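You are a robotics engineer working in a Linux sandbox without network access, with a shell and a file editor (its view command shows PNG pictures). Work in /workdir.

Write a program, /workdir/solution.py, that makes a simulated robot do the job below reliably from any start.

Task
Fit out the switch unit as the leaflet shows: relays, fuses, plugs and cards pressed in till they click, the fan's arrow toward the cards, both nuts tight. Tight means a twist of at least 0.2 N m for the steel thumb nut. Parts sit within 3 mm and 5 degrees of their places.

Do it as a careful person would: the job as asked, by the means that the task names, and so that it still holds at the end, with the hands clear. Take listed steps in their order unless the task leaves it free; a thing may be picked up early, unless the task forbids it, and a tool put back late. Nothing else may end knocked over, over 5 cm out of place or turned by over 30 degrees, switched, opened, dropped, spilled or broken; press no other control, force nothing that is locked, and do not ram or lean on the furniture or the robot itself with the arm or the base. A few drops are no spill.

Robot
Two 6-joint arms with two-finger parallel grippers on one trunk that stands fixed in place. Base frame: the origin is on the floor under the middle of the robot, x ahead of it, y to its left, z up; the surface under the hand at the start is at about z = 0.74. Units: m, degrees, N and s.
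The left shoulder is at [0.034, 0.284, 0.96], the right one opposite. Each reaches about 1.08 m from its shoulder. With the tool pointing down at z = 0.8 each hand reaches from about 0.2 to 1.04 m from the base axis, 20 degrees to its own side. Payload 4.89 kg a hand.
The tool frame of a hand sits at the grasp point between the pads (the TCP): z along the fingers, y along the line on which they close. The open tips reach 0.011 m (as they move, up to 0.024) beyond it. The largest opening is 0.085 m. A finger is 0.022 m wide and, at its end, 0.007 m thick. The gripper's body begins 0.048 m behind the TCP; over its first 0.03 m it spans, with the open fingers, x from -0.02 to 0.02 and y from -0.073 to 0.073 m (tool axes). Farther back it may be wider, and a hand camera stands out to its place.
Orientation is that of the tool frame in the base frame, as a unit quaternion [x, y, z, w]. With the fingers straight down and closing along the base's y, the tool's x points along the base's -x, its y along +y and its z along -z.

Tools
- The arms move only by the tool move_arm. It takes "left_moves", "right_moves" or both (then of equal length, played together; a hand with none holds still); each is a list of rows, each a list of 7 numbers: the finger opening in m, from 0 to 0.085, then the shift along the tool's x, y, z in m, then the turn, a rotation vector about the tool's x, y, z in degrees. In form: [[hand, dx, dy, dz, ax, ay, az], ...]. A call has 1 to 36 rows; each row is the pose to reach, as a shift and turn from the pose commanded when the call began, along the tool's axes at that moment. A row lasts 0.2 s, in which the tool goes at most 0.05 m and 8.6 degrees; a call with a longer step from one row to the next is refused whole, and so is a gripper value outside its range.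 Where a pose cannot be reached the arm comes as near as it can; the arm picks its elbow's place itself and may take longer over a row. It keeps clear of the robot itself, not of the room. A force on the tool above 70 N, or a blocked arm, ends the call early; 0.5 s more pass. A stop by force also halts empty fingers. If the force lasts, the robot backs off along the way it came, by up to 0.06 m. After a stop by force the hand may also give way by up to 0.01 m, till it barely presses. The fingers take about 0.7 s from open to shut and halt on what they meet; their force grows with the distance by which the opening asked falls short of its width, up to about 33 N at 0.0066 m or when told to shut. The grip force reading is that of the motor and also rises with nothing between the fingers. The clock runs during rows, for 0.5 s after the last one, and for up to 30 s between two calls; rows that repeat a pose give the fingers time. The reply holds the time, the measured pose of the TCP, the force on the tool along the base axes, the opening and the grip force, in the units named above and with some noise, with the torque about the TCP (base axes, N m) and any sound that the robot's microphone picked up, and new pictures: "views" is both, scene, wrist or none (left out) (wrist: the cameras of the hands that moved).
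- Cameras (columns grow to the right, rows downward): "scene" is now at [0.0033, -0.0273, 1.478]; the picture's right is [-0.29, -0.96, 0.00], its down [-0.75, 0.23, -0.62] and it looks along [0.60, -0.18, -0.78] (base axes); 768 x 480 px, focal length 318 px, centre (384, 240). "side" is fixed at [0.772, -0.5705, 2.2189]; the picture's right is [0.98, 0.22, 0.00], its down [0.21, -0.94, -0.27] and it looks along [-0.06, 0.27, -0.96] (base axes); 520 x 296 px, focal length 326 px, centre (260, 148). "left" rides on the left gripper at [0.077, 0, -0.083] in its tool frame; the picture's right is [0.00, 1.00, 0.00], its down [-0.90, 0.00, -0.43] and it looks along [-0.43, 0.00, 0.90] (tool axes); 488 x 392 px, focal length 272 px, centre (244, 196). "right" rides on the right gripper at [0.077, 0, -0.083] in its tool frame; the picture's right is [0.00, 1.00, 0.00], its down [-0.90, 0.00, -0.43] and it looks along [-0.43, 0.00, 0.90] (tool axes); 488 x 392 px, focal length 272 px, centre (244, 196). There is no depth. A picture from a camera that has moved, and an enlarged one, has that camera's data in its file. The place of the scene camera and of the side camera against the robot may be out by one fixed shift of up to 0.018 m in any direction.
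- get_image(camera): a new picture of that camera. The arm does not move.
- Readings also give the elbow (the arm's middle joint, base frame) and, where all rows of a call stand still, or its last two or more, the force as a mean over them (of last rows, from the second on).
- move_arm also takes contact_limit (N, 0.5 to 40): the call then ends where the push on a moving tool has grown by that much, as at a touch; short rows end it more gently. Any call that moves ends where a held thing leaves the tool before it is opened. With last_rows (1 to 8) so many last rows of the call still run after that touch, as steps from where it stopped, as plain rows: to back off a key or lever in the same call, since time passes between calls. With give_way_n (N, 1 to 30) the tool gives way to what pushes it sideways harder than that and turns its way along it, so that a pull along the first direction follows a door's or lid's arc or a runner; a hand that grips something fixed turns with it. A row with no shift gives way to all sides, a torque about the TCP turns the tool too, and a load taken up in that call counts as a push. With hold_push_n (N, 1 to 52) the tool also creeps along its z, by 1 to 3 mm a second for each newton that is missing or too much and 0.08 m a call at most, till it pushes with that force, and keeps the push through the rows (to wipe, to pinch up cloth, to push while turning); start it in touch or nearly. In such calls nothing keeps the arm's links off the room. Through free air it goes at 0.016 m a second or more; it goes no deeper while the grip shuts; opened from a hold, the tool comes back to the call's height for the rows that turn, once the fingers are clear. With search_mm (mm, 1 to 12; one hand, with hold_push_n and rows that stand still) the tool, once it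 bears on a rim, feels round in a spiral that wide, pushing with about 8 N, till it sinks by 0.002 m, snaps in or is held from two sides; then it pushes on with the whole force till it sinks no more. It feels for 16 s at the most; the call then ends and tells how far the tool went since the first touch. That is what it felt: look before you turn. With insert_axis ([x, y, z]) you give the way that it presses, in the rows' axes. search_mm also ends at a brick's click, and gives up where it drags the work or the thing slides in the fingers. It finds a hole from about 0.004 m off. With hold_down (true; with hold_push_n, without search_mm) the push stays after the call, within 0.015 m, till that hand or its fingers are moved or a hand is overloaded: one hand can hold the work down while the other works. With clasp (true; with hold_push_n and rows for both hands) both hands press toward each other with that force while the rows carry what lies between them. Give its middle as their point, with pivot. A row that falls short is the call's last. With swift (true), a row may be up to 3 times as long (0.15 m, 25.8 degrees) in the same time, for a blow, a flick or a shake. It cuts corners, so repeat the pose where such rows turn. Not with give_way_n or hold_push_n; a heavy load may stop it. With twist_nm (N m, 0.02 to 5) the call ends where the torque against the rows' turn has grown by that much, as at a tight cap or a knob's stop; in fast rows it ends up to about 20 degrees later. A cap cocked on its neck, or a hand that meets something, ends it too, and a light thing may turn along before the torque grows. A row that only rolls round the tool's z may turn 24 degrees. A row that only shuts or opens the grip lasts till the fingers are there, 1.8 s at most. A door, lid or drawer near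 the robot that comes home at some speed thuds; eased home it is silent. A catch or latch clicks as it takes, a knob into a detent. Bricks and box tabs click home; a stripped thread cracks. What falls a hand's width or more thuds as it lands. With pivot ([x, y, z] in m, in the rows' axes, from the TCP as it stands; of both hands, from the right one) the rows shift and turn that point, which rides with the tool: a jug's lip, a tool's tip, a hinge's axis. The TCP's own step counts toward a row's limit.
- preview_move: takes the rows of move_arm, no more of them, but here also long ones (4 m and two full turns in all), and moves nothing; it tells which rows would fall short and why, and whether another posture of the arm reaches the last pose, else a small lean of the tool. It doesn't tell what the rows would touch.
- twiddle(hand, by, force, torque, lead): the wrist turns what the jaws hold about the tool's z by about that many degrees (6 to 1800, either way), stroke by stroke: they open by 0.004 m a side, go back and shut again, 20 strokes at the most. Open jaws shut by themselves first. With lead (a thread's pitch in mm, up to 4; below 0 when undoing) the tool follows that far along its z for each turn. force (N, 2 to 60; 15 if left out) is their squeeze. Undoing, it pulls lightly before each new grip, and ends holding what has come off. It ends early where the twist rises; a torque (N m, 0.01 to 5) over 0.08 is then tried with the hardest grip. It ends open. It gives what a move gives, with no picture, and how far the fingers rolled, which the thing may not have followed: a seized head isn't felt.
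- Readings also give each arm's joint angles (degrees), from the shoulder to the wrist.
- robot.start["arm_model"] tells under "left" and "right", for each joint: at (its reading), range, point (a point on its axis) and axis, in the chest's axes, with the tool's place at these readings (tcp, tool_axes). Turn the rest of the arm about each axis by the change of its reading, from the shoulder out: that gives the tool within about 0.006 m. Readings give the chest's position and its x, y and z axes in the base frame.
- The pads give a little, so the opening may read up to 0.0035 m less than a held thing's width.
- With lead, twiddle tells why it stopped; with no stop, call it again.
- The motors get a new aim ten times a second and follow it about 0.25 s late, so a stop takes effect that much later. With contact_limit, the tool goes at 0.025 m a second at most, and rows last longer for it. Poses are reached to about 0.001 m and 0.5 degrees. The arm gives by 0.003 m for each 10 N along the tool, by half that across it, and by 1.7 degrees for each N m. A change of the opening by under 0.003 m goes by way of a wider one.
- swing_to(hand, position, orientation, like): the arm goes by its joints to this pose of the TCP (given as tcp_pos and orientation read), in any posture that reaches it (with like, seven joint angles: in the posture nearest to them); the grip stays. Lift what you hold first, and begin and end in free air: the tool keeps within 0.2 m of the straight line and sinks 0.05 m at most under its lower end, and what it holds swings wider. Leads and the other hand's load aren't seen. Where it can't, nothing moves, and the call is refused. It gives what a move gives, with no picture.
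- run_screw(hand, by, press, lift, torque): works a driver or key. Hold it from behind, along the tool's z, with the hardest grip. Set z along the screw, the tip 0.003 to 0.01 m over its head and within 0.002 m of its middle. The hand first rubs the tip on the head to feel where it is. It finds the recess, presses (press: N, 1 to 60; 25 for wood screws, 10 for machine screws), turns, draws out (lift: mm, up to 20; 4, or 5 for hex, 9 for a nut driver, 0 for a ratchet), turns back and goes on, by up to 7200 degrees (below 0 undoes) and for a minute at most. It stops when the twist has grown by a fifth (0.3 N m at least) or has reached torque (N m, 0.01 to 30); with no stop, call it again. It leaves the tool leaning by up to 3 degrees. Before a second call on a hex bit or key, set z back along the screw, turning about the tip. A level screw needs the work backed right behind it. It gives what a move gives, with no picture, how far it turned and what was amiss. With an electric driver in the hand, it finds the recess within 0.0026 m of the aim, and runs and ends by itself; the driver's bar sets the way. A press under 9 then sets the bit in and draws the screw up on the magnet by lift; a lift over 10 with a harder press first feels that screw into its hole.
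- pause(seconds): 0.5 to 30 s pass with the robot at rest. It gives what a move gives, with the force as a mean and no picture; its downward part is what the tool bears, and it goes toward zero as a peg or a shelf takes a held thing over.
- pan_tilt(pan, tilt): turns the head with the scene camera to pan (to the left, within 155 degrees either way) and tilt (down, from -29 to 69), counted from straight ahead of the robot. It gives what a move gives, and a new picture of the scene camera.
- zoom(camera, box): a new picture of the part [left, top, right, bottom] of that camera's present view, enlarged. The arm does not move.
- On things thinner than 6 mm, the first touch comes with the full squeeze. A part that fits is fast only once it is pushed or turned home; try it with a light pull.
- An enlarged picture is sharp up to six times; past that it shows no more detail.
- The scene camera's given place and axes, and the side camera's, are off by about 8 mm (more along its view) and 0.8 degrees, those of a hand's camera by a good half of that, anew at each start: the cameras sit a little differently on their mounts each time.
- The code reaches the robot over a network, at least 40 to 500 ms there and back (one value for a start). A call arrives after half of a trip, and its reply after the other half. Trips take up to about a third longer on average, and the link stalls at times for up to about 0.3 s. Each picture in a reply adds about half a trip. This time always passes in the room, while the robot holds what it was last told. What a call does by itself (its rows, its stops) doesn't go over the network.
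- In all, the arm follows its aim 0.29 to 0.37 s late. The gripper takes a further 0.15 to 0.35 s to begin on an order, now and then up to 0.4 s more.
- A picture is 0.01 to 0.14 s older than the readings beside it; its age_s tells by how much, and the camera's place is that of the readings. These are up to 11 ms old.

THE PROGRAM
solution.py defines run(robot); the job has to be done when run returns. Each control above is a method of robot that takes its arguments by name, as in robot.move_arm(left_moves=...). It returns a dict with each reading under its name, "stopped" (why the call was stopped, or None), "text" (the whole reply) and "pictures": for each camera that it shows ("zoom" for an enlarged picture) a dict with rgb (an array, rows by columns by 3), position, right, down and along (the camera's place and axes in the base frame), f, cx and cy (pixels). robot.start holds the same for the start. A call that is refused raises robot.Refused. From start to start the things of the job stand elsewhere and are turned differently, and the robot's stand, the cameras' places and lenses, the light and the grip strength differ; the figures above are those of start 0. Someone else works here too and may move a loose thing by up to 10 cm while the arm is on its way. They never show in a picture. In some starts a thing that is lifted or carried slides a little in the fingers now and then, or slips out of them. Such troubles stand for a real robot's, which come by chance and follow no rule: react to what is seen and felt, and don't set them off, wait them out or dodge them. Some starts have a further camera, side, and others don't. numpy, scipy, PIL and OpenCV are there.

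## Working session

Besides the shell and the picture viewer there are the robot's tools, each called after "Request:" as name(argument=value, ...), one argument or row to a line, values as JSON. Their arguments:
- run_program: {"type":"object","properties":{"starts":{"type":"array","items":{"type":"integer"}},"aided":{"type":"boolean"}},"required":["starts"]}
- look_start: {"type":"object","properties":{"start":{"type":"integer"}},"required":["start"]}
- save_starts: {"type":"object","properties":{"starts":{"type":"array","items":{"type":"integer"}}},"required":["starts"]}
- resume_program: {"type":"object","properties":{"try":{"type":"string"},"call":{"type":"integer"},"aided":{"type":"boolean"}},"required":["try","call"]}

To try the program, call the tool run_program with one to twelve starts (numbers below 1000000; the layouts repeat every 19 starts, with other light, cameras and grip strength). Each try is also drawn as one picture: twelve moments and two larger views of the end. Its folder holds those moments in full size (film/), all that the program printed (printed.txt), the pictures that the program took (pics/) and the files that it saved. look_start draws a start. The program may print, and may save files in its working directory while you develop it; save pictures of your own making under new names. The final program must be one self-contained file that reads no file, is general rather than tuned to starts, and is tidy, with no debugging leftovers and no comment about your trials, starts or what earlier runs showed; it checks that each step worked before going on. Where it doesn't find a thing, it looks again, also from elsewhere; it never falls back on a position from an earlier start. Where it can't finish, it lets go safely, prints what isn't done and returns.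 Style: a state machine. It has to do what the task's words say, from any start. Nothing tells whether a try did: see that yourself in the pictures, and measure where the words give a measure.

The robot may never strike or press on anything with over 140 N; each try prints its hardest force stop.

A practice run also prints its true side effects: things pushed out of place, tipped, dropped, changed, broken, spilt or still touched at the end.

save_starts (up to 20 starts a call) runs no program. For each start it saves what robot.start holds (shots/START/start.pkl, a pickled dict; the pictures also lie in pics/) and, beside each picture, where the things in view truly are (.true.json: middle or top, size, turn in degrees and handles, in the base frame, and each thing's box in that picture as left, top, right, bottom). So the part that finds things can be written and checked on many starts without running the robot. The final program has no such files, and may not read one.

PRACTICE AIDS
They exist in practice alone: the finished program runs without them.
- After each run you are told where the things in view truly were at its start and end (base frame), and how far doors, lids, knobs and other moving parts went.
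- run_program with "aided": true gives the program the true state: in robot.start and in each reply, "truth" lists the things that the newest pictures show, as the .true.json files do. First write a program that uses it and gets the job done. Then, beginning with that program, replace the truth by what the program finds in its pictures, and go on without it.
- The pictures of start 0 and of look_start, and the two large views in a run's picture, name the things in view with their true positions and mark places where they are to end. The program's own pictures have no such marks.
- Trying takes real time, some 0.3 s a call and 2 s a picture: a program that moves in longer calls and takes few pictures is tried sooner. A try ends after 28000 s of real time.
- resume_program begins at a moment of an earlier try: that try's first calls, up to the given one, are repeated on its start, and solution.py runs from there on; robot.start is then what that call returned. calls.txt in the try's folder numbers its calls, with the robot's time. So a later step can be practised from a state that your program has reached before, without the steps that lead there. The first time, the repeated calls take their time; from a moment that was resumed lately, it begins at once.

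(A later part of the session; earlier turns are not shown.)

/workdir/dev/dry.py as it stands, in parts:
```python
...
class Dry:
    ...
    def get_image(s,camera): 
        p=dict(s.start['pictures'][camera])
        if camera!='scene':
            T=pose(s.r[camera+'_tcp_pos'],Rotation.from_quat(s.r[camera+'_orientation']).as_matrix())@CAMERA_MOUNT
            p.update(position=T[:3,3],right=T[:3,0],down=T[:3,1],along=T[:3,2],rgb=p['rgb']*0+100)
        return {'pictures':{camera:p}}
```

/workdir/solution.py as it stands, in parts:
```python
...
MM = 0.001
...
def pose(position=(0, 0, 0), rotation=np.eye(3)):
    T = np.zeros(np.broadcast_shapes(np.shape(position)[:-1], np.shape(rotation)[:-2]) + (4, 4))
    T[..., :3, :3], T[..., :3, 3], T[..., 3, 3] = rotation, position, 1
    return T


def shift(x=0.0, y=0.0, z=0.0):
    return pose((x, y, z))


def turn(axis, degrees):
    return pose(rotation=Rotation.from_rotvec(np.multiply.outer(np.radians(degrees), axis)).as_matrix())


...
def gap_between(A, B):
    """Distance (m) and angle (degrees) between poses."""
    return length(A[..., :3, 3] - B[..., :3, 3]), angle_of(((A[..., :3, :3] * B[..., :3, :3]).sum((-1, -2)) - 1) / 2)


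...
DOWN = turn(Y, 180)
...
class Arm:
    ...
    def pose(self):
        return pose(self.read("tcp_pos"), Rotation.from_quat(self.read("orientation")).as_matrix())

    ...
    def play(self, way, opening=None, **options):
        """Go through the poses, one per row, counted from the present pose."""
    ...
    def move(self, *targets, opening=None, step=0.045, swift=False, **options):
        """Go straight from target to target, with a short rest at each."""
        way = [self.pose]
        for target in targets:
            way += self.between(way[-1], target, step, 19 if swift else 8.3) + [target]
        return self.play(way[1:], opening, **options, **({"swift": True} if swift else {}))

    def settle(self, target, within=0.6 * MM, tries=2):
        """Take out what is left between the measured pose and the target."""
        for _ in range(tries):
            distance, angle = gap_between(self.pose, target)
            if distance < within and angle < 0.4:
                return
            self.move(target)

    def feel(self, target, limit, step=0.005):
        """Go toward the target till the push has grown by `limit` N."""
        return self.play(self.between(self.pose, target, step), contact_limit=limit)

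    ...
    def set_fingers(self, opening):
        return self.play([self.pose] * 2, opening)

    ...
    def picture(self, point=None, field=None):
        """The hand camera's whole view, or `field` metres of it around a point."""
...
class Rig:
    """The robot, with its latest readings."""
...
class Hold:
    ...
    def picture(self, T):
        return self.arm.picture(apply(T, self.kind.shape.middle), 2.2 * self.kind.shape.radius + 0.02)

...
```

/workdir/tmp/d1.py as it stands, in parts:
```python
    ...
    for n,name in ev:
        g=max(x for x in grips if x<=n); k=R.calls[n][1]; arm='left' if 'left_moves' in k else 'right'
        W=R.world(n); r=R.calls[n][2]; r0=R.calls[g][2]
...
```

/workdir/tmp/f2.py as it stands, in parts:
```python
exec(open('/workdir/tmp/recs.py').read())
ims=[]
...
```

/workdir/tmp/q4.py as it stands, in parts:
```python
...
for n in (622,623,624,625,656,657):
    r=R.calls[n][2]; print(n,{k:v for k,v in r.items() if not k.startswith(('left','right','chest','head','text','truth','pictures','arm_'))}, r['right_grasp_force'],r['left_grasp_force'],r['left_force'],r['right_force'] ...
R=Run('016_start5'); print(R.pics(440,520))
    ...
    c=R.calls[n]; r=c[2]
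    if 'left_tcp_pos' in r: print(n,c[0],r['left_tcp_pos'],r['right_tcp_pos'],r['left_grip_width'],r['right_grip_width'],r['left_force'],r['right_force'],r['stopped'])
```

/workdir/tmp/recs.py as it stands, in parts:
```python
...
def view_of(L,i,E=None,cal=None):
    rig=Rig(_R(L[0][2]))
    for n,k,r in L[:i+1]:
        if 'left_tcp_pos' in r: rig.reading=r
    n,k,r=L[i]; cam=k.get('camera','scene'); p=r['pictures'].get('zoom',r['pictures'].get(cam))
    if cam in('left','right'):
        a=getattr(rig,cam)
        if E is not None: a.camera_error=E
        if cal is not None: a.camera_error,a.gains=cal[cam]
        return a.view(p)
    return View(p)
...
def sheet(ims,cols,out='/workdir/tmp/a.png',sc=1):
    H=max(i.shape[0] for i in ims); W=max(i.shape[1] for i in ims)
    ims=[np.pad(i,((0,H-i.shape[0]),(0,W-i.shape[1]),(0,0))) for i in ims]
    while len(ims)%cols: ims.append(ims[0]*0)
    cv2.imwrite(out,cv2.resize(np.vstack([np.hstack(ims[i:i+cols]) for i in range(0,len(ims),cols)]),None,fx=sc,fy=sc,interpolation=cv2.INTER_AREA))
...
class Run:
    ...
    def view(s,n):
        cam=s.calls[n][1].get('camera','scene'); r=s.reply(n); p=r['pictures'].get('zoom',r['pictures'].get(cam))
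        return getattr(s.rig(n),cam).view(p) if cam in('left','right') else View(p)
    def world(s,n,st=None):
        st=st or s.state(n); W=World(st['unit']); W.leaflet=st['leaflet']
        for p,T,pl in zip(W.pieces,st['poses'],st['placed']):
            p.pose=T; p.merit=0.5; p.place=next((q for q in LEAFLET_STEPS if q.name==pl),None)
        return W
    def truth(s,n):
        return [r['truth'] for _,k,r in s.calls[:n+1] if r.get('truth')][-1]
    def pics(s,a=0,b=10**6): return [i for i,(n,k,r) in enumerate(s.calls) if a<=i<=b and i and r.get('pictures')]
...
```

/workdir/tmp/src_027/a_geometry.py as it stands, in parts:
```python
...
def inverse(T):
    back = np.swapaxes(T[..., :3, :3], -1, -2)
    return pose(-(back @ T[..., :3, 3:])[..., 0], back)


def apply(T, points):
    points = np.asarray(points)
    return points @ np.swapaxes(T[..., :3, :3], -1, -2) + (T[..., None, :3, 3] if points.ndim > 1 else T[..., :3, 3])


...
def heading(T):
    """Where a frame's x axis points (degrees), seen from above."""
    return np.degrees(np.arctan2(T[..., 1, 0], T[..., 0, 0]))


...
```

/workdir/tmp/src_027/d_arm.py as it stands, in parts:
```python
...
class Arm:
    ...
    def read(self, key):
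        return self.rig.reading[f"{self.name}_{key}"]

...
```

View /workdir/tmp/a.png

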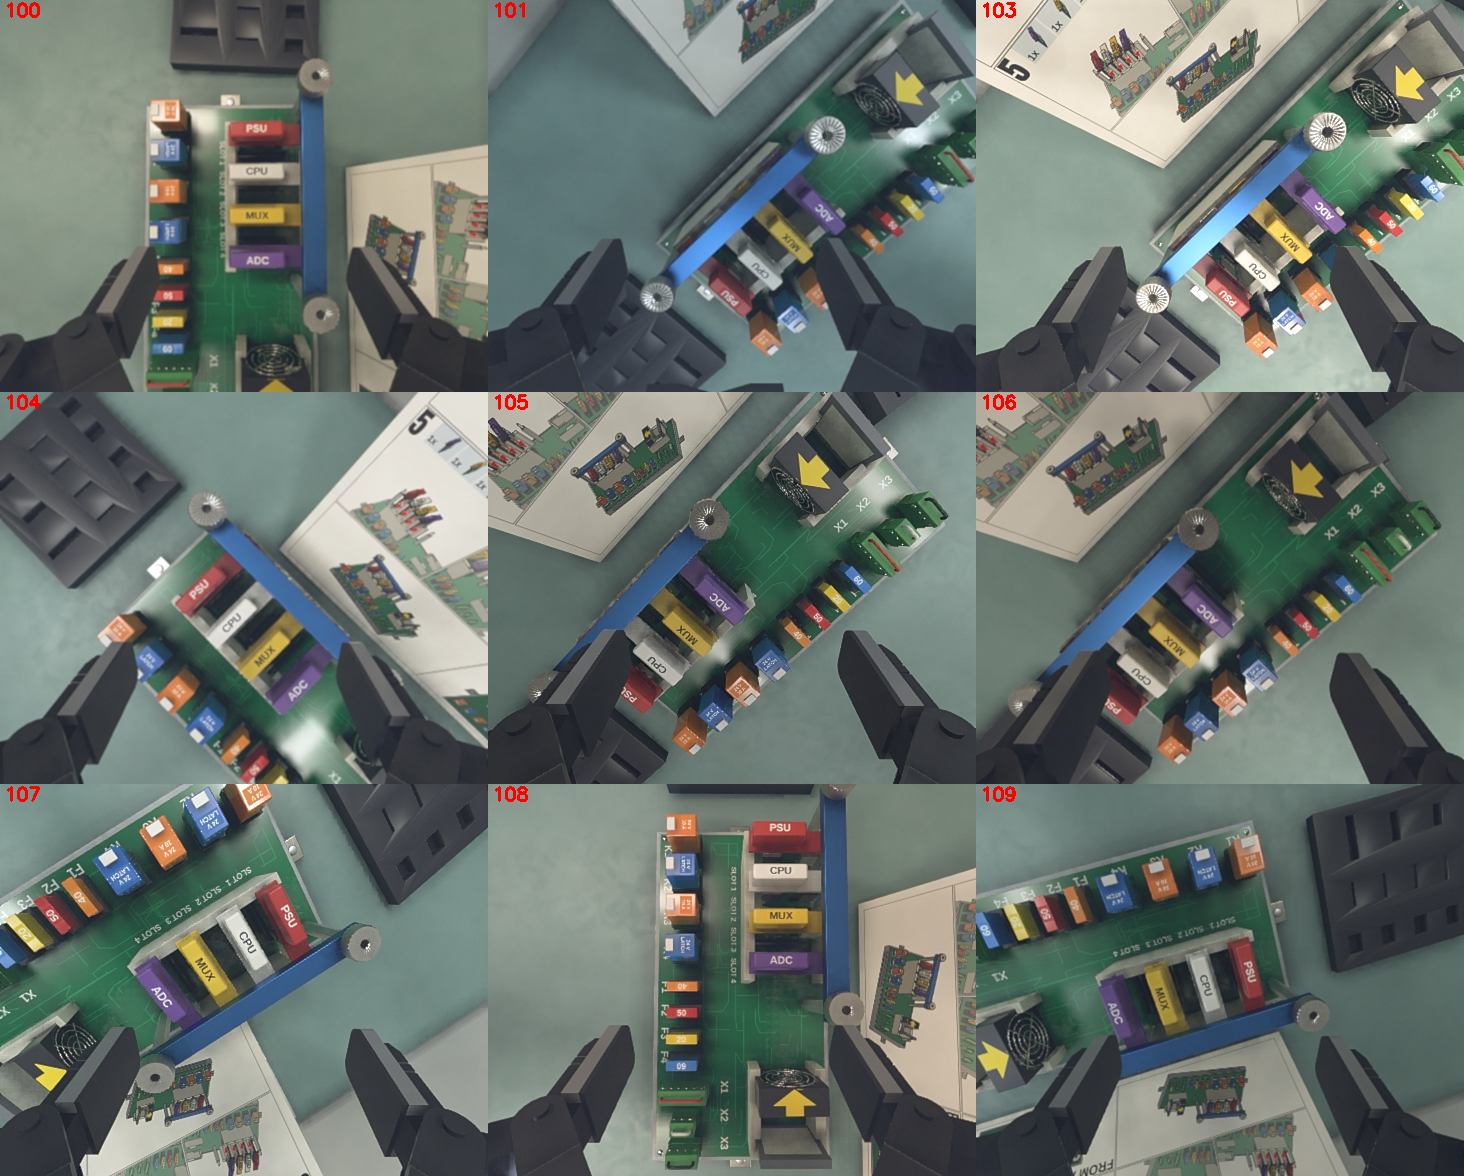

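```bash
cd /workdir; ls -d runs/0*_start{2,21,40,59,78,97} 2>/dev/null | tr '\n' ' '; ls runs/027_start116/pics | grep png | awk -F_ '$1>=275 && $1<=345' | tr '\n' ' '; echo; sed -n 545,575p <(cat runs/025_start21/log.txt | awk -F'[][]' '{print}') >/dev/null; awk -F'[][]' '$2>=539 && $2<=600' runs/025_start21/log.txt | grep -v "shown" | cut -c1-170 | head -40; for r in 014 016 017; do [ -f runs/${r}_start2/log.txt ] && { echo $r; grep -n "blue fuse" runs/${r}_start2/log.txt | head -5 | cut -c1-160; tail -1 runs/${r}_start2/log.txt;}; done
```

```text
runs/003_start2 runs/011_start2 runs/014_start2 runs/019_start2 runs/020_start2 runs/024_start2 runs/025_start21 runs/025_start40 282_zoom.png 284_zoom.png 286_zoom.png 288_zoom.png 292_zoom.png 298_zoom.png 305_zoom.png 307_zoom.png 310_zoom.png 316_zoom.png 319_zoom.png 329_zoom.png 331_zoom.png 333_zoom.png 337_zoom.png 339_zoom.png 345_zoom.png 
[539]   standing n2 [ 0.7 -0.5 0.0] a1.4 q0.62 E[-0.4 -0.1 0.5] tilt 0/0 yaw -90/90
[539] INSPECT fuse F4 blue fuse t=968.1 cpu=114 mem=340
[544]   seen blue fuse p0.73 q0.56 off 0 at [-419.8 -35.1  32.0] E[-0.6 -0.2 0.6] tilt 0/0 yaw -95/-95
[544]   plan blue fuse 1.2 left lean 0 w 29+16 skew 0 
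[546]   hover q0.70 p0.85 d[ 0.4 -0.1 0.0]
[550]   gripped w 28.9 F[-2.9, -0.7, 0.8] held-plan [0.5 0.0 0.3]
[552]   measure q0.29 [-0.1 0.0 0.1][-0.0 -1.8 -0.0] now E[ 1.5 -0.5 -0.3] tilt 1/8 yaw -95/-95
[553]   ! move_arm heard: thud; stopped in row 13 (left hand): the held thing left the tool; the commanded pose is now the measured one
[553] DROPPED blue fuse [-249.9 -41.7 157.5]
[554] SETBACK the blue fuse was dropped
[554] RECOVER fuse F4 blue fuse t=1002.8 cpu=118 mem=340
[556] SEARCH fuse F4 blue fuse t=1005.8 cpu=118 mem=340
[572] INSPECT fuse F4 blue fuse t=1025.0 cpu=122 mem=340
[576]   seen blue fuse p0.63 q0.62 off 19 at [-345.2  27.5  38.7] E[-0.3 -0.5 -0.1] tilt 19/19 yaw 33/-146
[576]   plan blue fuse 13.7 left lean 35 w 29+16 skew 0 REGRIP
[578]   hover q0.53 p0.91 d[0.2 0.2 0.0]
[581]   gripped w 29.0 F[-0.9, 0.2, 0.3] held-plan [ 0.6 0.0 -0.6]
[583]   measure q0.23 [0.3 0.1 0.1][-0.0 -0.2 0.0] now E[ 4.4 -1.3 -2.4] tilt 19/22 yaw 33/-142
[584]   ! move_arm stopped in row 7 (left hand): the held thing left the tool; the commanded pose is now the measured one
[584] SETBACK the blue fuse has slipped out
[584] RECOVER fuse F4 blue fuse t=1047.7 cpu=126 mem=340
[586] SEARCH fuse F4 blue fuse t=1050.6 cpu=126 mem=340
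014
[192] END t=707.0 cpu=51 mem=299
```

```bash
cd /workdir; export OMP_NUM_THREADS=1 OPENBLAS_NUM_THREADS=1; cat > tmp/f4.py <<'E'
exec(open('/workdir/tmp/recs.py').read())
R=Run('025_start21'); ims=[]
for n in R.pics(540,584):
    if R.calls[n][0]=='zoom':
        im=R.view(n).rgb[:,:,::-1].copy(); cv2.putText(im,str(n),(4,16),0,0.6,(0,0,255),2); ims.append(im)
ims=ims[:6]
for n in (329,331,333,337,339,345):
    im=cv2.imread(f'/workdir/runs/027_start116/pics/{n}_zoom.png'); cv2.putText(im,f'116:{n}',(4,16),0,0.6,(0,0,255),2); ims.append(im)
sheet(ims,4,sc=0.8)
for n in range(546,556):
    name,k,r=R.calls[n]
    print(n,name,{a:b for a,b in k.items() if 'moves' not in a}, len(k.get('left_moves',[])), r.get('left_tcp_pos'), r.get('left_force'), r.get('left_wrist_torque'), r.get('left_grip_width'))
print([t for t in R.truth(545) if 'blue blade' in t['name'] or 'tray' in t['name']])
W=R.world(545); print(W.tray.middle,heading(W.tray.pose), apply(inverse(W.tray.pose),np.array([0.67,0.369,0.762])), W.level)
E
python3 tmp/f4.py
```

```text
546 zoom {'camera': 'left', 'box': [180.83760911786197, 139.29306120802414, 310.2986989374746, 243.28639565328677]} 0 None None None None
547 move_arm {} 2 [0.6705, 0.3696, 0.838] [0.0, -0.5, 0.3] [-0.02, -0.01, -0.03] 0.0453
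548 move_arm {'contact_limit': 4} 8 [0.6695, 0.3688, 0.7983] [1.1, -0.9, -0.6] [-0.01, 0.03, 0.01] 0.0453
549 move_arm {'contact_limit': 3} 4 [0.6704, 0.3693, 0.7874] [-0.4, 0.3, 1.0] [0.01, 0.03, 0.0] 0.0453
550 move_arm {} 2 [0.6697, 0.3695, 0.7877] [-2.9, -0.7, 0.8] [0.01, 0.08, 0.02] 0.0289
551 move_arm {} 4 [0.6696, 0.3701, 0.8371] [-0.1, 0.3, -7.4] [0.31, 0.33, 0.02] 0.0289
552 zoom {'camera': 'left', 'box': [159.0126450919281, 158.7174033950951, 333.48452407583693, 298.8669455297104]} 0 None None None None
553 move_arm {} 20 [0.6632, 0.1989, 0.913] [0.7, -0.5, -0.6] [0.04, 0.02, -0.02] 0.0001
554 move_arm {} 2 [0.6624, 0.2013, 0.912] [-0.2, -0.3, 0.6] [0.04, 0.0, 0.01] 0.0001
555 move_arm {} 2 [0.6624, 0.2013, 0.912] [-0.1, 0.0, -0.6] [-0.02, 0.02, 0.01] 0.0001
[{'name': 'blue blade fuse', 'centre': [0.67, 0.369, 0.762], 'size': [0.009, 0.029, 0.033], 'yaw': -95.0, 'tilt': 0, 'foot_top_z': [0.746, 0.779]}]
[0.72039916 0.31897497 0.7486738 ] 84.96730019696187 [0.04541095 0.05459295 0.02142746] 0.7405734769347534
```

View /workdir/tmp/a.png

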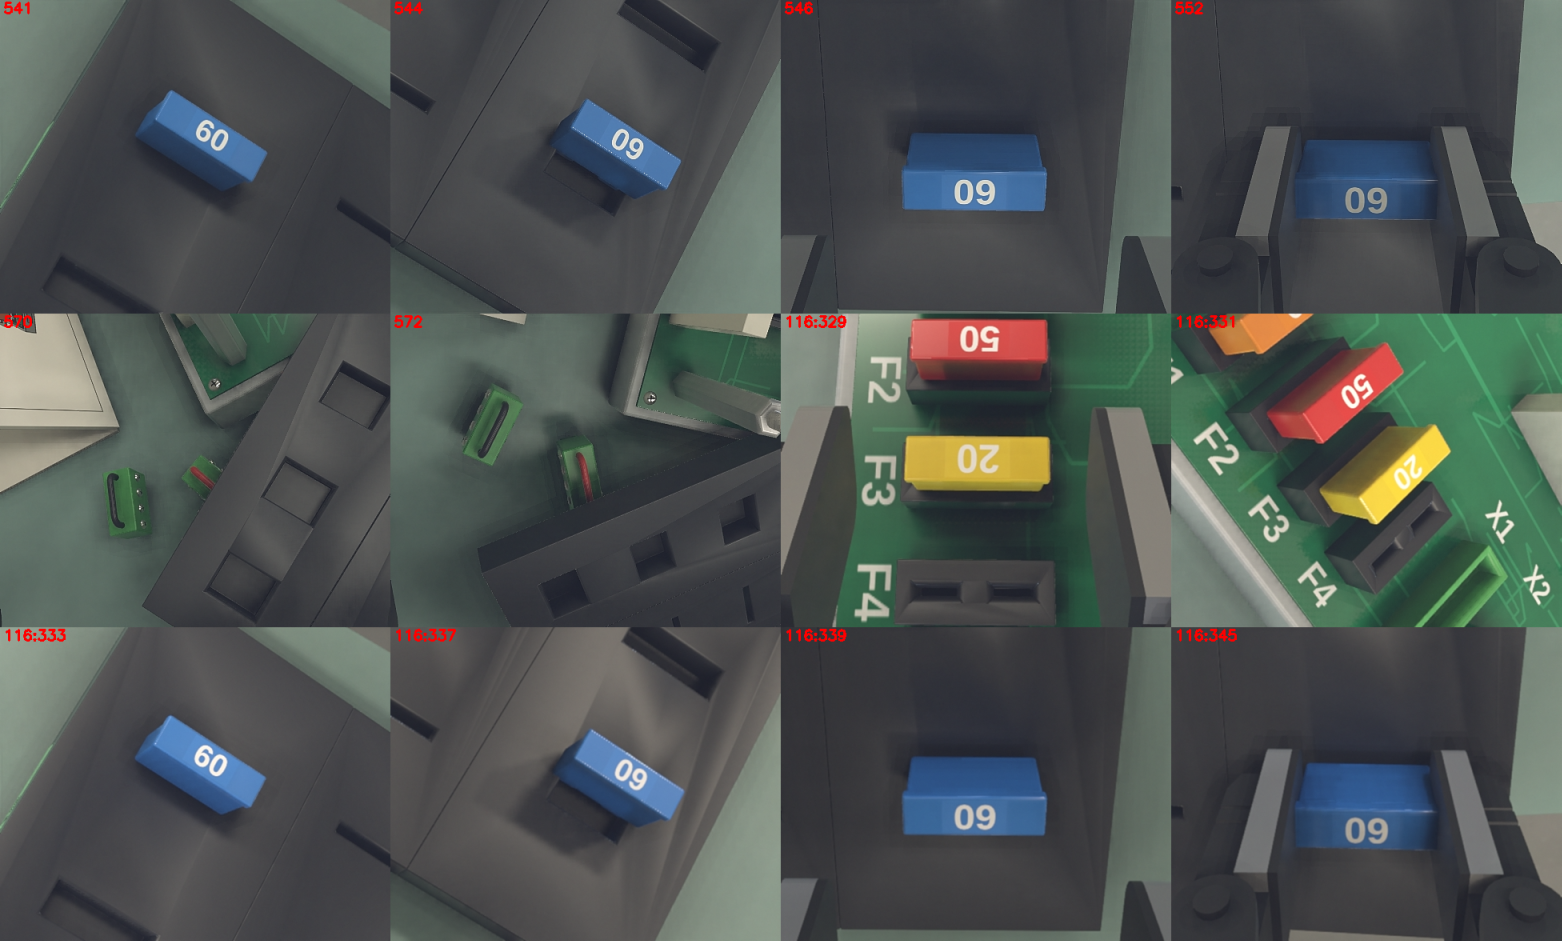

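```bash
cd /workdir; cat src/d_arm.py; cat src/f_pilot.py; python3 - <<'E'
exec(open('/workdir/tmp/recs.py').read())
R=Run('025_start21')
for n in (547,550): print(R.calls[n][2]['left_tcp_pos'],R.calls[n][2]['left_orientation'])
E
```

```text
# ---------------------------------------------------------------- the arms

CAMERA_PLACE = np.array([0.077, 0, -0.083])
CAMERA_MOUNT = pose(CAMERA_PLACE) @ turn(Y, -25.5) @ turn(Z, 90)
DOWN = turn(Y, 180)
WIDE = 0.085
WRIST_RADIUS = 0.06
GIVE = np.array([0.15, 0.15, 0.3]) * MM


class Setback(Exception):
    """A step didn't turn out as it should."""


def tip_reach(opening):
    """How far the fingertips stand beyond the TCP."""
    link = 0.05715
    return 0.024 - link + np.sqrt(link ** 2 - (opening / 2 - 0.0062) ** 2)


@functools.lru_cache(maxsize=None)
def gripper_shape(opening_mm, margin):
    half, tip, m = opening_mm / 2, tip_reach(opening_mm * MM) / MM, margin
    boxes = [(20 + m, 30 + m, (-62, -45 + m)), (20 + m, 45 + m, (-100, -62 + m)), (38 + m, 38 + m, (-200, -100 + m)),
             ((-56 - m, -30), 19 + m, (-118, -79 + m)), ((63 - m, 99 + m), 16 + m, (-113 - m, -80 + m)),
             ((38, 63), 8 + m, (-125 - m, -100 + m))]
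    for s in (-1, 1):
        boxes += [(11, (s * half, s * (half + 7)), (tip - 7, tip)),
                  (11, (s * half, s * (half + 13.5)), (tip - 38, tip - 7)),
                  (15, (s * half, s * (half + 20)), (tip - 44, tip - 38)),
                  (19, (s * min(half, 20), s * (half + 31)), (tip - 62, tip - 44)),
                  (19 + m, (s * 20, s * (63 + 0.3 * half + m)), (tip - 108, tip - 62))]
    return Shape([("hand", *box) for box in boxes])


def gripper(opening, margin=3):
    """The hand at this opening, in the tool frame; all but the fingers are grown by a margin (mm)."""
    return gripper_shape(int(round(opening / MM)), margin)


class Arm:
    """One arm: its readings, its kinematics and its moves. Poses are those of the tool, in the base frame."""

    def __init__(self, rig, name):
        self.rig, self.name = rig, name
        self.side = 1 if name == "left" else -1
        self.opening = WIDE
        self.camera_error, self.gains = np.eye(4), 1.0
        model, lens = rig.reading["arm_model"][name], rig.reading["pictures"][name]
        self.lens = lens["f"], np.array([lens["cx"], lens["cy"]]), np.array(lens["rgb"].shape[1::-1])
        points = np.array(model["point"]) + rig.reading["chest position"]
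        across = np.array(model["axis"][1])
        links = points[[3, 4]] - points[[1, 3]]
        self.base = points[0]
        self.stretch = length(links - np.outer(links @ across, across)).sum()
        self.wrist = abs((points[6] - points[5]) @ model["axis"][5])
        self.offset = (points[6] - points[0]) @ across
        self.hand = (np.array(model["tcp"]) + rig.reading["chest position"] - points[5]) @ model["tool_axes"][2]

    # -- readings

    def read(self, key):
        return self.rig.reading[f"{self.name}_{key}"]

    @property
    def pose(self):
        return pose(self.read("tcp_pos"), Rotation.from_quat(self.read("orientation")).as_matrix())

    @property
    def width(self):
        return self.read("grip_width")

    # -- kinematics

    def frame(self, position, direction):
        """The wrist's middle, the arm plane's normal and the axis of the last joint but one."""
        middle = position - direction * self.hand
        out = middle - self.base
        angle = np.arctan2(out[..., 1], out[..., 0]) - np.arcsin(np.clip(self.offset / length(out[..., :2]), -1, 1))
        normal = np.stack([-np.sin(angle), np.cos(angle), 0 * angle], -1)
        return middle, normal, unit_vector(np.cross(direction, normal))

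    def roll(self, T):
        """The last joint's angle; it falls as the tool turns about its z."""
        axis = self.frame(T[..., :3, 3], T[..., :3, 2])[2]
        return np.degrees(np.arctan2(-(T[..., :3, 1] * axis).sum(-1), -(T[..., :3, 0] * axis).sum(-1)))

    def with_roll(self, position, direction, roll):
        axis = self.frame(position, direction)[2]
        return pose(position, np.stack([-axis, np.cross(axis, direction), direction], -1)) @ turn(Z, -roll)

    def reserve(self, T):
        """How much farther (m) the arm could stretch at this pose; below zero it can't take the pose."""
        middle, normal, axis = self.frame(T[..., :3, 3], T[..., :3, 2])
        stretch = length(middle - axis * self.wrist - normal * self.offset - self.base)
        to_other_arm = length(self.wrist_points(T)[..., :2] - (0.03, -0.35 * self.side)).min(-1)
        cramped = ((np.abs(self.roll(T)) > 168) | (np.abs((T[..., :3, 2] * normal).sum(-1)) > 0.9)
                   | (stretch < 0.25) | (to_other_arm < 0.37))
        return np.where(cramped, -1.0, self.stretch - 0.012 - stretch)

    def wrist_points(self, T):
        """Points along the middle of the wrist's links."""
        middle, normal, axis = self.frame(T[..., :3, 3], T[..., :3, 2])
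        corner = middle - axis * self.wrist
        return np.stack([middle + T[..., :3, 2] * 0.05, middle, corner, corner - normal * self.offset], -2)

    def effort(self, A, B):
        """About how many seconds the way from A to B takes."""
        distance, angle = gap_between(A, B)
        return np.maximum(distance / 0.22, np.maximum(angle, np.abs(self.roll(A) - self.roll(B))) / 60)

    def between(self, A, B, step=0.045, swing=8.3):
        """Poses from A to B in steps of so many m and degrees, on a way that keeps the last joint off its stops."""
        roll_a, roll_b = self.roll(A), self.roll(B)
        count = max(1, int(np.ceil(gap_between(A, B)[0] / step)))
        while True:
            share = np.linspace(0, 1, count + 1)[:, None]
            way = self.with_roll(A[:3, 3] + share * (B[:3, 3] - A[:3, 3]),
                                 unit_vector(A[:3, 2] + share * (B[:3, 2] - A[:3, 2])),
                                 roll_a + share[:, 0] * (roll_b - roll_a))
            widest = gap_between(way[:-1], way[1:])[1].max()
            if widest <= swing or count > 400:
                return list(way[1:])
            count = max(count + 1, int(count * widest / swing))

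    # -- moves

    def play(self, way, opening=None, **options):
        """Go through the poses, one per row, counted from the present pose."""
        if opening is not None:
            self.opening = float(np.clip(opening, 0, WIDE))
        origin = self.pose
        for first in range(0, len(way), 36):
            steps = inverse(origin) @ np.array(way[first:first + 36])
            rows = np.column_stack([np.full(len(steps), self.opening), steps[:, :3, 3], rotation_vector(steps)])
            reply = self.rig.call("move_arm", **{self.name + "_moves": rows.tolist()}, **options)
            origin = way[first + len(steps) - 1]
            if reply["stopped"]:
                break
        return reply

    def move(self, *targets, opening=None, step=0.045, swift=False, **options):
        """Go straight from target to target, with a short rest at each."""
        way = [self.pose]
        for target in targets:
            way += self.between(way[-1], target, step, 19 if swift else 8.3) + [target]
        return self.play(way[1:], opening, **options, **({"swift": True} if swift else {}))

    def settle(self, target, within=0.6 * MM, tries=2):
        """Take out what is left between the measured pose and the target."""
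        for _ in range(tries):
            distance, angle = gap_between(self.pose, target)
            if distance < within and angle < 0.4:
                return
            self.move(target)

    def feel(self, target, limit, step=0.005):
        """Go toward the target till the push has grown by `limit` N."""
        return self.play(self.between(self.pose, target, step), contact_limit=limit)

    def relax(self):
        """Give way to the force on the tool."""
        T = self.pose
        return self.move(T @ pose(self.read("force") @ T[:3, :3] * GIVE))

    def search(self, force, within_mm):
        """Feel round for the way in, and push straight down into it."""
        return self.play([self.pose] * 5, hold_push_n=force, search_mm=within_mm, insert_axis=(-self.pose[2, :3]).tolist())

    def spin(self, degrees, pivot, push):
        """Roll about the tool's z through a point of the tool frame, pushing lightly."""
        rows = [[self.opening, 0, 0, 0, 0, 0, angle] for angle in np.linspace(0, degrees, 11)[1:].tolist()]
        return self.rig.call("move_arm", **{self.name + "_moves": rows}, pivot=pivot.tolist(), hold_push_n=push)

    def set_fingers(self, opening):
        return self.play([self.pose] * 2, opening)

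    # -- pictures

    def view(self, picture):
        """The picture as a view whose camera stands where the tool's reading puts it."""
        axes = np.stack([picture["right"], picture["down"], picture["along"]], 1)
        position = self.pose[:3, 3] + axes @ CAMERA_MOUNT[:3, :3].T @ CAMERA_PLACE
        view = View({**picture, "position": position}, self.camera_error, self.gains)
        view.tool = view.stated @ inverse(CAMERA_MOUNT)
        view.hidden_by = [(gripper(self.width, 0), view.tool)]
        return view

    def picture(self, point=None, field=None):
        """The hand camera's whole view, or `field` metres of it around a point."""
        if point is None:
            return self.view(self.rig.call("get_image", camera=self.name)["pictures"][self.name])
        f, centre, size = self.lens
        local = apply(inverse(self.pose @ CAMERA_MOUNT @ self.camera_error), point)
        depth = max(local[2], 0.03)
        half = size / 2 * np.clip(field * f / depth / size[1], 1 / 6, 0.99)
        middle = np.clip(centre + f * local[:2] / depth, half, size - half)
        box = [*(middle - half).tolist(), *(middle + half).tolist()]
        return self.view(self.rig.call("zoom", camera=self.name, box=box)["pictures"]["zoom"])


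class Rig:
    """The robot, with its latest readings."""

    def __init__(self, robot):
        self.robot, self.reading, self.clicks = robot, robot.start, 0
        self.left, self.right = self.arms = Arm(self, "left"), Arm(self, "right")

    def call(self, control, **arguments):
        try:
            reply = getattr(self.robot, control)(**arguments)
        except self.robot.Refused as refusal:
            raise Setback(str(refusal)) from refusal
        self.clicks += any(sound in str(reply.get("heard")) for sound in ("snap", "click"))
        if "left_tcp_pos" in reply:
            self.reading = reply
        return reply


# ---------------------------------------------------------------- moving about

TRAVEL_GAP = 0.02
CLUTTER_HEIGHT = 0.05
LOOKS = np.concatenate([turn(Z, side) @ turn(Y, tilt) @ turn(Z, np.arange(0, 360, 30.0)) @ DOWN
                        for tilt in (0, 14, 28, 40) for side in range(0, 360 if tilt else 1, 45)])


def room(arm, poses, obstacles, opening, enough, load=None):
    """The least gap that the hand, the wrist and a load, given as (shape, pose in the hand), leave at each pose."""
    gaps = np.minimum(obstacles.clearance(gripper(opening), poses, enough),
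                      obstacles.nearest(arm.wrist_points(poses)).min(-1) - WRIST_RADIUS)
    return gaps if load is None else np.minimum(gaps, obstacles.clearance(load[0], poses @ load[1], enough))


class Pilot:
    """Takes one hand at a time about the bench, clear of what is known; the other waits aside."""

    def __init__(self, rig, world):
        self.rig, self.world, self.active = rig, world, None

    @staticmethod
    def parking(arm):
        return arm.with_roll(np.array([0.36, 0.62 * arm.side, 1.12]), -Z, 0.0)

    def park(self):
        if self.active is not None:
            self.travel(self.active, self.parking(self.active), WIDE)
            self.active = None

    def route(self, arm, target, opening, load):
        """Corners of the lowest way up, across and down to the target that keeps clear of everything."""
        start = arm.pose
        ends = np.array([start, target])
        layers = self.world.obstacles(), Obstacles([(BENCH, shift(z=CLUTTER_HEIGHT) @ self.world.bench)])

        def gaps(poses):
            return np.array([room(arm, poses, obstacles, opening, TRAVEL_GAP, load) for obstacles in layers])

        tight = gaps(ends).T[..., None] - 1.5 * MM

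        def raised(T, height):
            T = shift(z=height - T[2, 3]) @ T
            while arm.reserve(T) < 0.005 and length(T[:2, 3] - arm.base[:2]) > 0.5:
                T = arm.with_roll(T[:3, 3] + 0.01 * unit_vector((arm.base - T[:3, 3]) * (1, 1, 0)), T[:3, 2], arm.roll(T))
            return T

        best, best_gap = None, -np.inf
        for height in np.arange(ends[:, 2, 3].min(), 1.25, 0.03):
            corners = [raised(T, height) for T in ends if height > T[2, 3] + 0.01] + [target]
            way = np.array([T for A, B in zip([start] + corners, corners) for T in arm.between(A, B, 0.015, 6)])
            wanted = np.full(len(way), TRAVEL_GAP - 1.5 * MM)
            for end, gap in zip(ends, tight):
                away = length(way[:, :2, 3] - end[:2, 3]) + 0.1 * np.radians(gap_between(way, end)[1])
                wanted = np.minimum(wanted, gap + 0.4 * away)
            gap = min((gaps(way) - wanted).min(), arm.reserve(way).clip(-0.022).min() + 0.011)
            if gap >= 0:
                return corners
            if gap > best_gap:
                best, best_gap = corners, gap
        if best_gap < -0.012:
            raise Setback("no free way for the hand")
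        return best

    def travel(self, arm, target, opening=None, load=None):
        if arm is not self.active:
            self.park()
            self.active = arm
        widest = arm.width if load else max(arm.width, opening or 0)
        reply = arm.move(*self.route(arm, target, widest, load), opening=opening, swift=load is None)
        if reply["stopped"]:
            raise Setback(reply["stopped"])
        if length(arm.read("force")) > 10:
            raise Setback("the hand has met something")
        if gap_between(arm.pose, target)[0] > 0.025:
            raise Setback("the arm fell short")

    def look(self, point, distance, wish=None, arms=None, without=None):
        """Bring a hand camera to face the point from above; wish(arm, tools, cameras) adds to each pose's cost."""
        cameras = LOOKS @ CAMERA_MOUNT
        cameras = np.concatenate([pose(point - cameras[:, :3, 2] * distance * far, cameras[:, :3, :3])
                                  for far in (1, 1.3, 1.7)])
        tools = cameras @ inverse(CAMERA_MOUNT)
        hidden = first_hits(point, cameras[:, :3, 3] - point, self.world.things(without))[0] < 1
        basic = 3 * (length(cameras[:, :3, 3] - point) / distance - 1) + (lean(cameras) / 22) ** 2 + 6 * hidden
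        choices = []
        for arm in arms or self.rig.arms:
            usable = np.flatnonzero((arm.reserve(tools) > 0.01) & (lean(cameras) < 55)
                                    & (tools[:, 2, 3] > self.world.level + 0.13))
            cost = basic + arm.effort(arm.pose, tools) + 2 * (arm is not self.active)
            cost = cost + (wish(arm, tools, cameras) if wish else 0)
            usable = usable[np.argsort(cost[usable])][:120]
            usable = usable[room(arm, tools[usable], self.world.obstacles(), WIDE, 0.03) >= 0.025] if len(usable) else []
            choices += [(cost[i], arm, tools[i]) for i in usable[:1]]
        if not choices:
            raise Setback("no place to look from")
        _, arm, tool = min(choices, key=lambda choice: choice[0])
        self.travel(arm, tool, WIDE)
        return arm
[0.6705, 0.3696, 0.838] [-0.679, 0.734, -0.004, -0.004]
[0.6697, 0.3695, 0.7877] [-0.676, 0.737, -0.002, -0.005]
```

```bash
cd /workdir; cat > dev/pull.py <<'E'
def log(*a): pass
def run(robot):
    rig=Rig(robot); arm=rig.left
    def say(tag): print(tag, np.round((arm.pose[:3,3]-(0.67,0.369,0.7875))*1000,1), arm.read('force'), arm.read('wrist_torque'), round(arm.width*1000,1), rig.reading.get('heard'), (rig.reading.get('stopped') or '')[:30])
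    def trial(name, yaw, opening, prep, n=5, step=2*MM, **opt):
        print('==',name)
        T=shift(0.670,0.369,0.7875 if opening>0.03 else 0.7905)@turn(Z,yaw)@DOWN
        arm.move(shift(z=0.06)@T,opening=opening); arm.settle(shift(z=0.06)@T); arm.feel(T,4); arm.settle(T); arm.set_fingers(0); say('gripped')
        prep(); B=arm.pose
        for i in range(1,n+1):
            arm.play([shift(z=i*step)@B]*3,**opt); say(' up')
        p=arm.picture(np.array([0.67,0.369,0.77]),0.09); cv2.imwrite(f'pull_{name}.png',p.rgb[:,:,::-1])
        arm.feel(B,4,0.002); say('down'); arm.set_fingers(opening); arm.move(shift(z=0.06)@T)
    trial('A',85,0.045,lambda:None)
    def rel():
        for _ in range(2): arm.play([arm.pose]*5,give_way_n=1); say('gave')
    trial('B',85,0.045,rel)
    trial('C',-5,0.025,lambda:None)
E
cat src/[a-z]_*.py dev/pull.py > solution.py; python3 -c "
exec(open('/workdir/tmp/recs.py').read())
R=Run('025_start21'); T=R.rig(550).left.pose; print(gap_between(T,pose(T[:3,3])@turn(Z,85)@DOWN))"
```

```text
(np.float64(0.0), np.float64(0.6195876168558271))
```

Request:
run_program(
  starts=[2],
  aided=true,
)

```text
start 2: the program ran to its end; ended at 83 s after 47 calls; force stops 0; side effects: none; picture: runs/028_start2/film.png
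truly, at the start (base frame, m): black fan cassette middle [0.526, -0.329, 0.77], turned -61.0 degrees; grey air filter middle [0.766, -0.494, 0.774], turned -93.0 degrees; blue retaining bar middle [0.653, -0.404, 0.745], turned -72.0 degrees; orange relay middle [0.491, 0.215, 0.763], turned -91.0 degrees; blue relay middle [0.511, 0.137, 0.763], turned -14.0 degrees; orange relay middle [0.728, 0.153, 0.763], turned 19.0 degrees; blue relay middle [0.596, -0.009, 0.763], turned 1.0 degrees; orange blade fuse middle [0.698, 0.21, 0.744], turned 151.0 degrees; red blade fuse middle [0.544, 0.061, 0.744], turned -43.0 degrees; yellow blade fuse middle [0.565, 0.133, 0.744], turned 67.0 degrees; blue blade fuse middle [0.67, 0.369, 0.762], turned -95.0 degrees; long link plug middle [0.806, 0.168, 0.758], turned -155.0 degrees; short link plug middle [0.931, 0.309, 0.758], turned -36.0 degrees; medium link plug middle [0.854, 0.146, 0.758], turned 165.0 degrees; red plug-in card middle [0.769, -0.421, 0.789], turned -93.0 degrees; white plug-in card middle [0.768, -0.458, 0.789], turned -93.0 degrees
truly, at the end (base frame, m): black fan cassette middle [0.526, -0.329, 0.77], turned -61.0 degrees; grey air filter middle [0.766, -0.494, 0.774], turned -93.0 degrees; blue retaining bar middle [0.653, -0.404, 0.745], turned -72.0 degrees; orange relay middle [0.491, 0.215, 0.763], turned -91.0 degrees; blue relay middle [0.511, 0.137, 0.763], turned -14.0 degrees; orange relay middle [0.728, 0.153, 0.763], turned 19.0 degrees; blue relay middle [0.596, -0.009, 0.763], turned 1.0 degrees; orange blade fuse middle [0.698, 0.21, 0.744], turned 151.0 degrees; red blade fuse middle [0.544, 0.061, 0.744], turned -43.0 degrees; yellow blade fuse middle [0.565, 0.133, 0.744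], turned 67.0 degrees; blue blade fuse middle [0.667, 0.37, 0.764], turned -95.0 degrees; long link plug middle [0.806, 0.168, 0.758], turned -155.0 degrees; short link plug middle [0.931, 0.309, 0.758], turned -36.0 degrees; medium link plug middle [0.854, 0.146, 0.758], turned 165.0 degrees; red plug-in card middle [0.769, -0.421, 0.789], turned -93.0 degrees; white plug-in card middle [0.768, -0.458, 0.789], turned -93.0 degrees
== A
gripped [-0.1 -0.2 -0.1] [-2.5, 0.7, 1.2] [0.04, 0.11, -0.07] 28.9 None 
 up [0.4 0.  0.2] [-2.3, 0.7, -4.3] [0.06, 0.11, -0.11] 28.9 None 
 up [ 0.2 -1.   3.7] [1.1, -0.6, -5.2] [0.19, 0.17, -0.01] 28.9 None 
 up [ 0.3 -0.8  5.5] [1.3, -0.3, -5.3] [0.04, 0.1, 0.01] 28.9 None 
 up [-0.9  0.   8. ] [-1.0, 0.4, -4.9] [0.11, 0.15, 0.08] 28.9 None 
 up [ 0.2  0.3 10.6] [-1.4, 1.5, -4.2] [0.15, 0.13, 0.12] 28.9 None 
down [-0.4  0.4  6.8] [-1.8, 0.7, -3.7] [0.0, -0.01, 0.0] 28.9 None stopped in row 4 (left hand): 
== B
gripped [-1.1 -0.8 -0.1] [-3.0, 0.2, -0.1] [-0.04, 0.07, -0.03] 28.8 None 
gave [-1.1 -0.8 -0.1] [0.0, 0.3, 0.0] [0.01, 0.05, -0.05] 28.8 None 
gave [-1.1 -0.8 -0.1] [0.8, 0.0, -0.8] [0.02, 0.01, -0.04] 28.8 None 
 up [-1.1 -0.9  0.3] [-0.2, 0.3, -4.2] [-0.03, -0.01, -0.01] 28.8 None 
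 up [-0.2 -0.5  4. ] [-0.2, -0.3, -4.8] [-0.01, 0.08, -0.04] 28.8 None 
 up [-0.9 -0.5  5.6] [1.2, -0.6, -5.1] [0.01, 0.07, 0.07] 28.8 None 
 up [-1.4 -0.5  8.4] [0.9, 0.2, -4.6] [-0.02, -0.04, 0.28] 28.8 None 
 up [-1.7 -1.   9. ] [-0.6, 3.1, -4.2] [0.08, 0.07, 0.26] 28.8 None 
down [-2.1 -0.7  5.2] [-0.8, 0.9, -3.6] [-0.04, -0.03, 0.01] 28.8 None stopped in row 4 (left hand): 
== C
gripped [0.  0.8 3. ] [-0.6, 3.0, -0.5] [0.07, 0.02, 0.0] 8.6 None 
 up [-0.4  0.2  3.4] [-1.4, 2.1, -5.1] [0.07, 0.06, 0.1] 8.6 None 
 up [0.2 0.2 6.8] [-0.4, -0.1, -4.9] [0.08, 0.14, -0.07] 8.6 None 
 up [0.5 0.1 8.3] [0.6, -1.3, -5.6] [-0.01, 0.05, 0.0] 8.6 None 
 up [-0.6  1.7 11.7] [0.0, 0.5, -5.2] [0.08, 0.13, -0.02] 8.6 None 
 up [ 0.2  1.1 13.1] [-1.2, 1.8, -5.2] [0.08, 0.09, 0.0] 8.6 None 
down [-0.4  1.9  7.9] [-0.4, 1.1, -3.2] [-0.02, -0.1, -0.01] 8.6 None stopped in row 6 (left hand):
```

```bash
cd /workdir; cat > dev/pull.py <<'E'
def log(*a): pass
def run(robot):
    rig=Rig(robot); arm=rig.left
    def say(tag): print(tag, np.round((arm.pose[:3,3]-(0.67,0.369,0.7875))*1000,1), arm.read('force'), arm.read('wrist_torque')[:2], round(arm.width*1000,1), rig.reading.get('heard') or '', (rig.reading.get('stopped') or '')[:30])
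    def fuse():
        r=robot.get_image(camera='left'); t=[t for t in r['truth'] if 'blue blade' in t['name']]
        print('   fuse',t and (t[0]['centre'],t[0]['tilt'],t[0]['yaw']))
    T=shift(0.670,0.369,0.7875)@turn(Z,85)@DOWN; opening=0.045
    arm.move(shift(z=0.06)@T,opening=opening); arm.settle(shift(z=0.06)@T); arm.feel(T,4); arm.settle(T); arm.set_fingers(0); say('gripped')
    B=arm.pose; h=0.004; piv=shift(z=0.036)
    for axis,amp in ((X,4),(X,4),(Z,5),(Z,5),(Y,5),(Y,5),(X,8),(X,8),(X,8),(X,8),(X,8),(X,8)):
        C=shift(z=h)@B
        way=[C]+[C@piv@turn(axis,amp*s)@inverse(piv) for s in (0.5,1,1,0.3,-0.3,-1,-1,-0.3)*3]+[C]*4
        arm.play(way); say(f'{axis} {amp} h{h*1000:.0f}'); fuse()
        if arm.read('force')[2]>-2.5: h+=0.004
        if h>0.02: break
    p=arm.picture(np.array([0.67,0.369,0.77]),0.09); cv2.imwrite(f'pull.png',p.rgb[:,:,::-1])
E
cat src/[a-z]_*.py dev/pull.py > solution.py
```

```text
(no output)
```

Request:
run_program(
  starts=[2],
  aided=true,
)

```text
start 2: the program ran to its end; ended at 87 s after 28 calls; force stops 0; side effects: none; picture: runs/029_start2/film.png
truly, at the start (base frame, m): black fan cassette middle [0.526, -0.329, 0.77], turned -61.0 degrees; grey air filter middle [0.766, -0.494, 0.774], turned -93.0 degrees; blue retaining bar middle [0.653, -0.404, 0.745], turned -72.0 degrees; orange relay middle [0.491, 0.215, 0.763], turned -91.0 degrees; blue relay middle [0.511, 0.137, 0.763], turned -14.0 degrees; orange relay middle [0.728, 0.153, 0.763], turned 19.0 degrees; blue relay middle [0.596, -0.009, 0.763], turned 1.0 degrees; orange blade fuse middle [0.698, 0.21, 0.744], turned 151.0 degrees; red blade fuse middle [0.544, 0.061, 0.744], turned -43.0 degrees; yellow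 blade fuse middle [0.565, 0.133, 0.744], turned 67.0 degrees; blue blade fuse middle [0.67, 0.369, 0.762], turned -95.0 degrees; long link plug middle [0.806, 0.168, 0.758], turned -155.0 degrees; short link plug middle [0.931, 0.309, 0.758], turned -36.0 degrees; medium link plug middle [0.854, 0.146, 0.758], turned 165.0 degrees; red plug-in card middle [0.769, -0.421, 0.789], turned -93.0 degrees; white plug-in card middle [0.768, -0.458, 0.789], turned -93.0 degrees
truly, at the end (base frame, m): black fan cassette middle [0.526, -0.329, 0.77], turned -61.0 degrees; grey air filter middle [0.766, -0.494, 0.774], turned -93.0 degrees; blue retaining bar middle [0.653, -0.404, 0.745], turned -72.0 degrees; orange relay middle [0.491, 0.215, 0.763], turned -91.0 degrees; blue relay middle [0.511, 0.137, 0.763], turned -14.0 degrees; orange relay middle [0.728, 0.153, 0.763], turned 19.0 degrees; blue relay middle [0.596, -0.009, 0.763], turned 1.0 degrees; orange blade fuse middle [0.699, 0.201, 0.744], turned 154.0 degrees; red blade fuse middle [0.544, 0.061, 0.744], turned -43.0 degrees; yellow blade fuse middle [0.565, 0.133, 0.744], turned 67.0 degrees; blue blade fuse middle [0.671, 0.364, 0.764], turned -94.0 degrees; long link plug middle [0.806, 0.168, 0.758], turned -155.0 degrees; short link plug middle [0.931, 0.309, 0.758], turned -36.0 degrees; medium link plug middle [0.854, 0.146, 0.758], turned 165.0 degrees; red plug-in card middle [0.769, -0.421, 0.789], turned -93.0 degrees; white plug-in card middle [0.768, -0.458, 0.789], turned -93.0 degrees
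gripped [-0.2 -0.2 -0.4] [-1.7, 0.0, 0.7] [0.03, 0.06] 28.9  
[1. 0. 0.] 4 h4 [-0.2  0.6  1.6] [0.5, 0.9, -5.3] [0.07, 0.04] 28.9  
   fuse ([0.67, 0.37, 0.764], 0, -95.0)
[1. 0. 0.] 4 h4 [-0.2 -0.7  4.1] [0.9, 1.6, -4.9] [0.08, 0.03] 28.9  
   fuse ([0.67, 0.368, 0.766], 1, -95.0)
[0. 0. 1.] 5 h4 [ 0.7 -0.2  3.6] [1.4, 1.5, -3.5] [0.04, -0.05] 28.9  
   fuse ([0.671, 0.364, 0.765], 1, -94.0)
[0. 0. 1.] 5 h4 [-0.2 -0.9  4.2] [2.1, 0.4, -3.7] [0.02, -0.06] 28.9  
   fuse ([0.669, 0.36, 0.765], 0, -97.0)
[0. 1. 0.] 5 h4 [-1.   0.2  4. ] [-0.7, -0.4, -4.0] [0.15, 0.04] 28.9  
   fuse ([0.668, 0.362, 0.764], 1, -96.0)
[0. 1. 0.] 5 h4 [-0.3  0.1  4. ] [-2.5, 0.3, 0.6] [0.18, 0.07] 28.9  
   fuse ([0.669, 0.362, 0.764], 1, -96.0)
[1. 0. 0.] 8 h8 [ 0.4 -0.4  7.2] [2.3, -0.9, -3.3] [-0.02, -0.05] 28.9  
   fuse ([0.67, 0.362, 0.764], 0, -94.0)
[1. 0. 0.] 8 h8 [-0.2 -0.4  7.3] [1.8, -0.6, -1.0] [0.03, -0.07] 29.4  
   fuse ([0.669, 0.363, 0.764], 0, -93.0)
[1. 0. 0.] 8 h12 [-1.1  0.4 12.7] [1.9, 2.3, -2.3] [0.06, -0.01] 29.4  
   fuse ([0.668, 0.364, 0.764], 0, -94.0)
[1. 0. 0.] 8 h16 [-5.2 -0.7 17.1] [0.3, 1.2, 1.0] [0.0, 0.04] 0.1  stopped in row 6 (left hand): 
   fuse ([0.671, 0.364, 0.764], 0, -94.0)
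[1. 0. 0.] 8 h20 [ 0.  -0.1 19.5] [-1.2, -0.5, -0.1] [0.03, 0.02] 0.1  
   fuse ([0.671, 0.364, 0.764], 0, -94.0)
```

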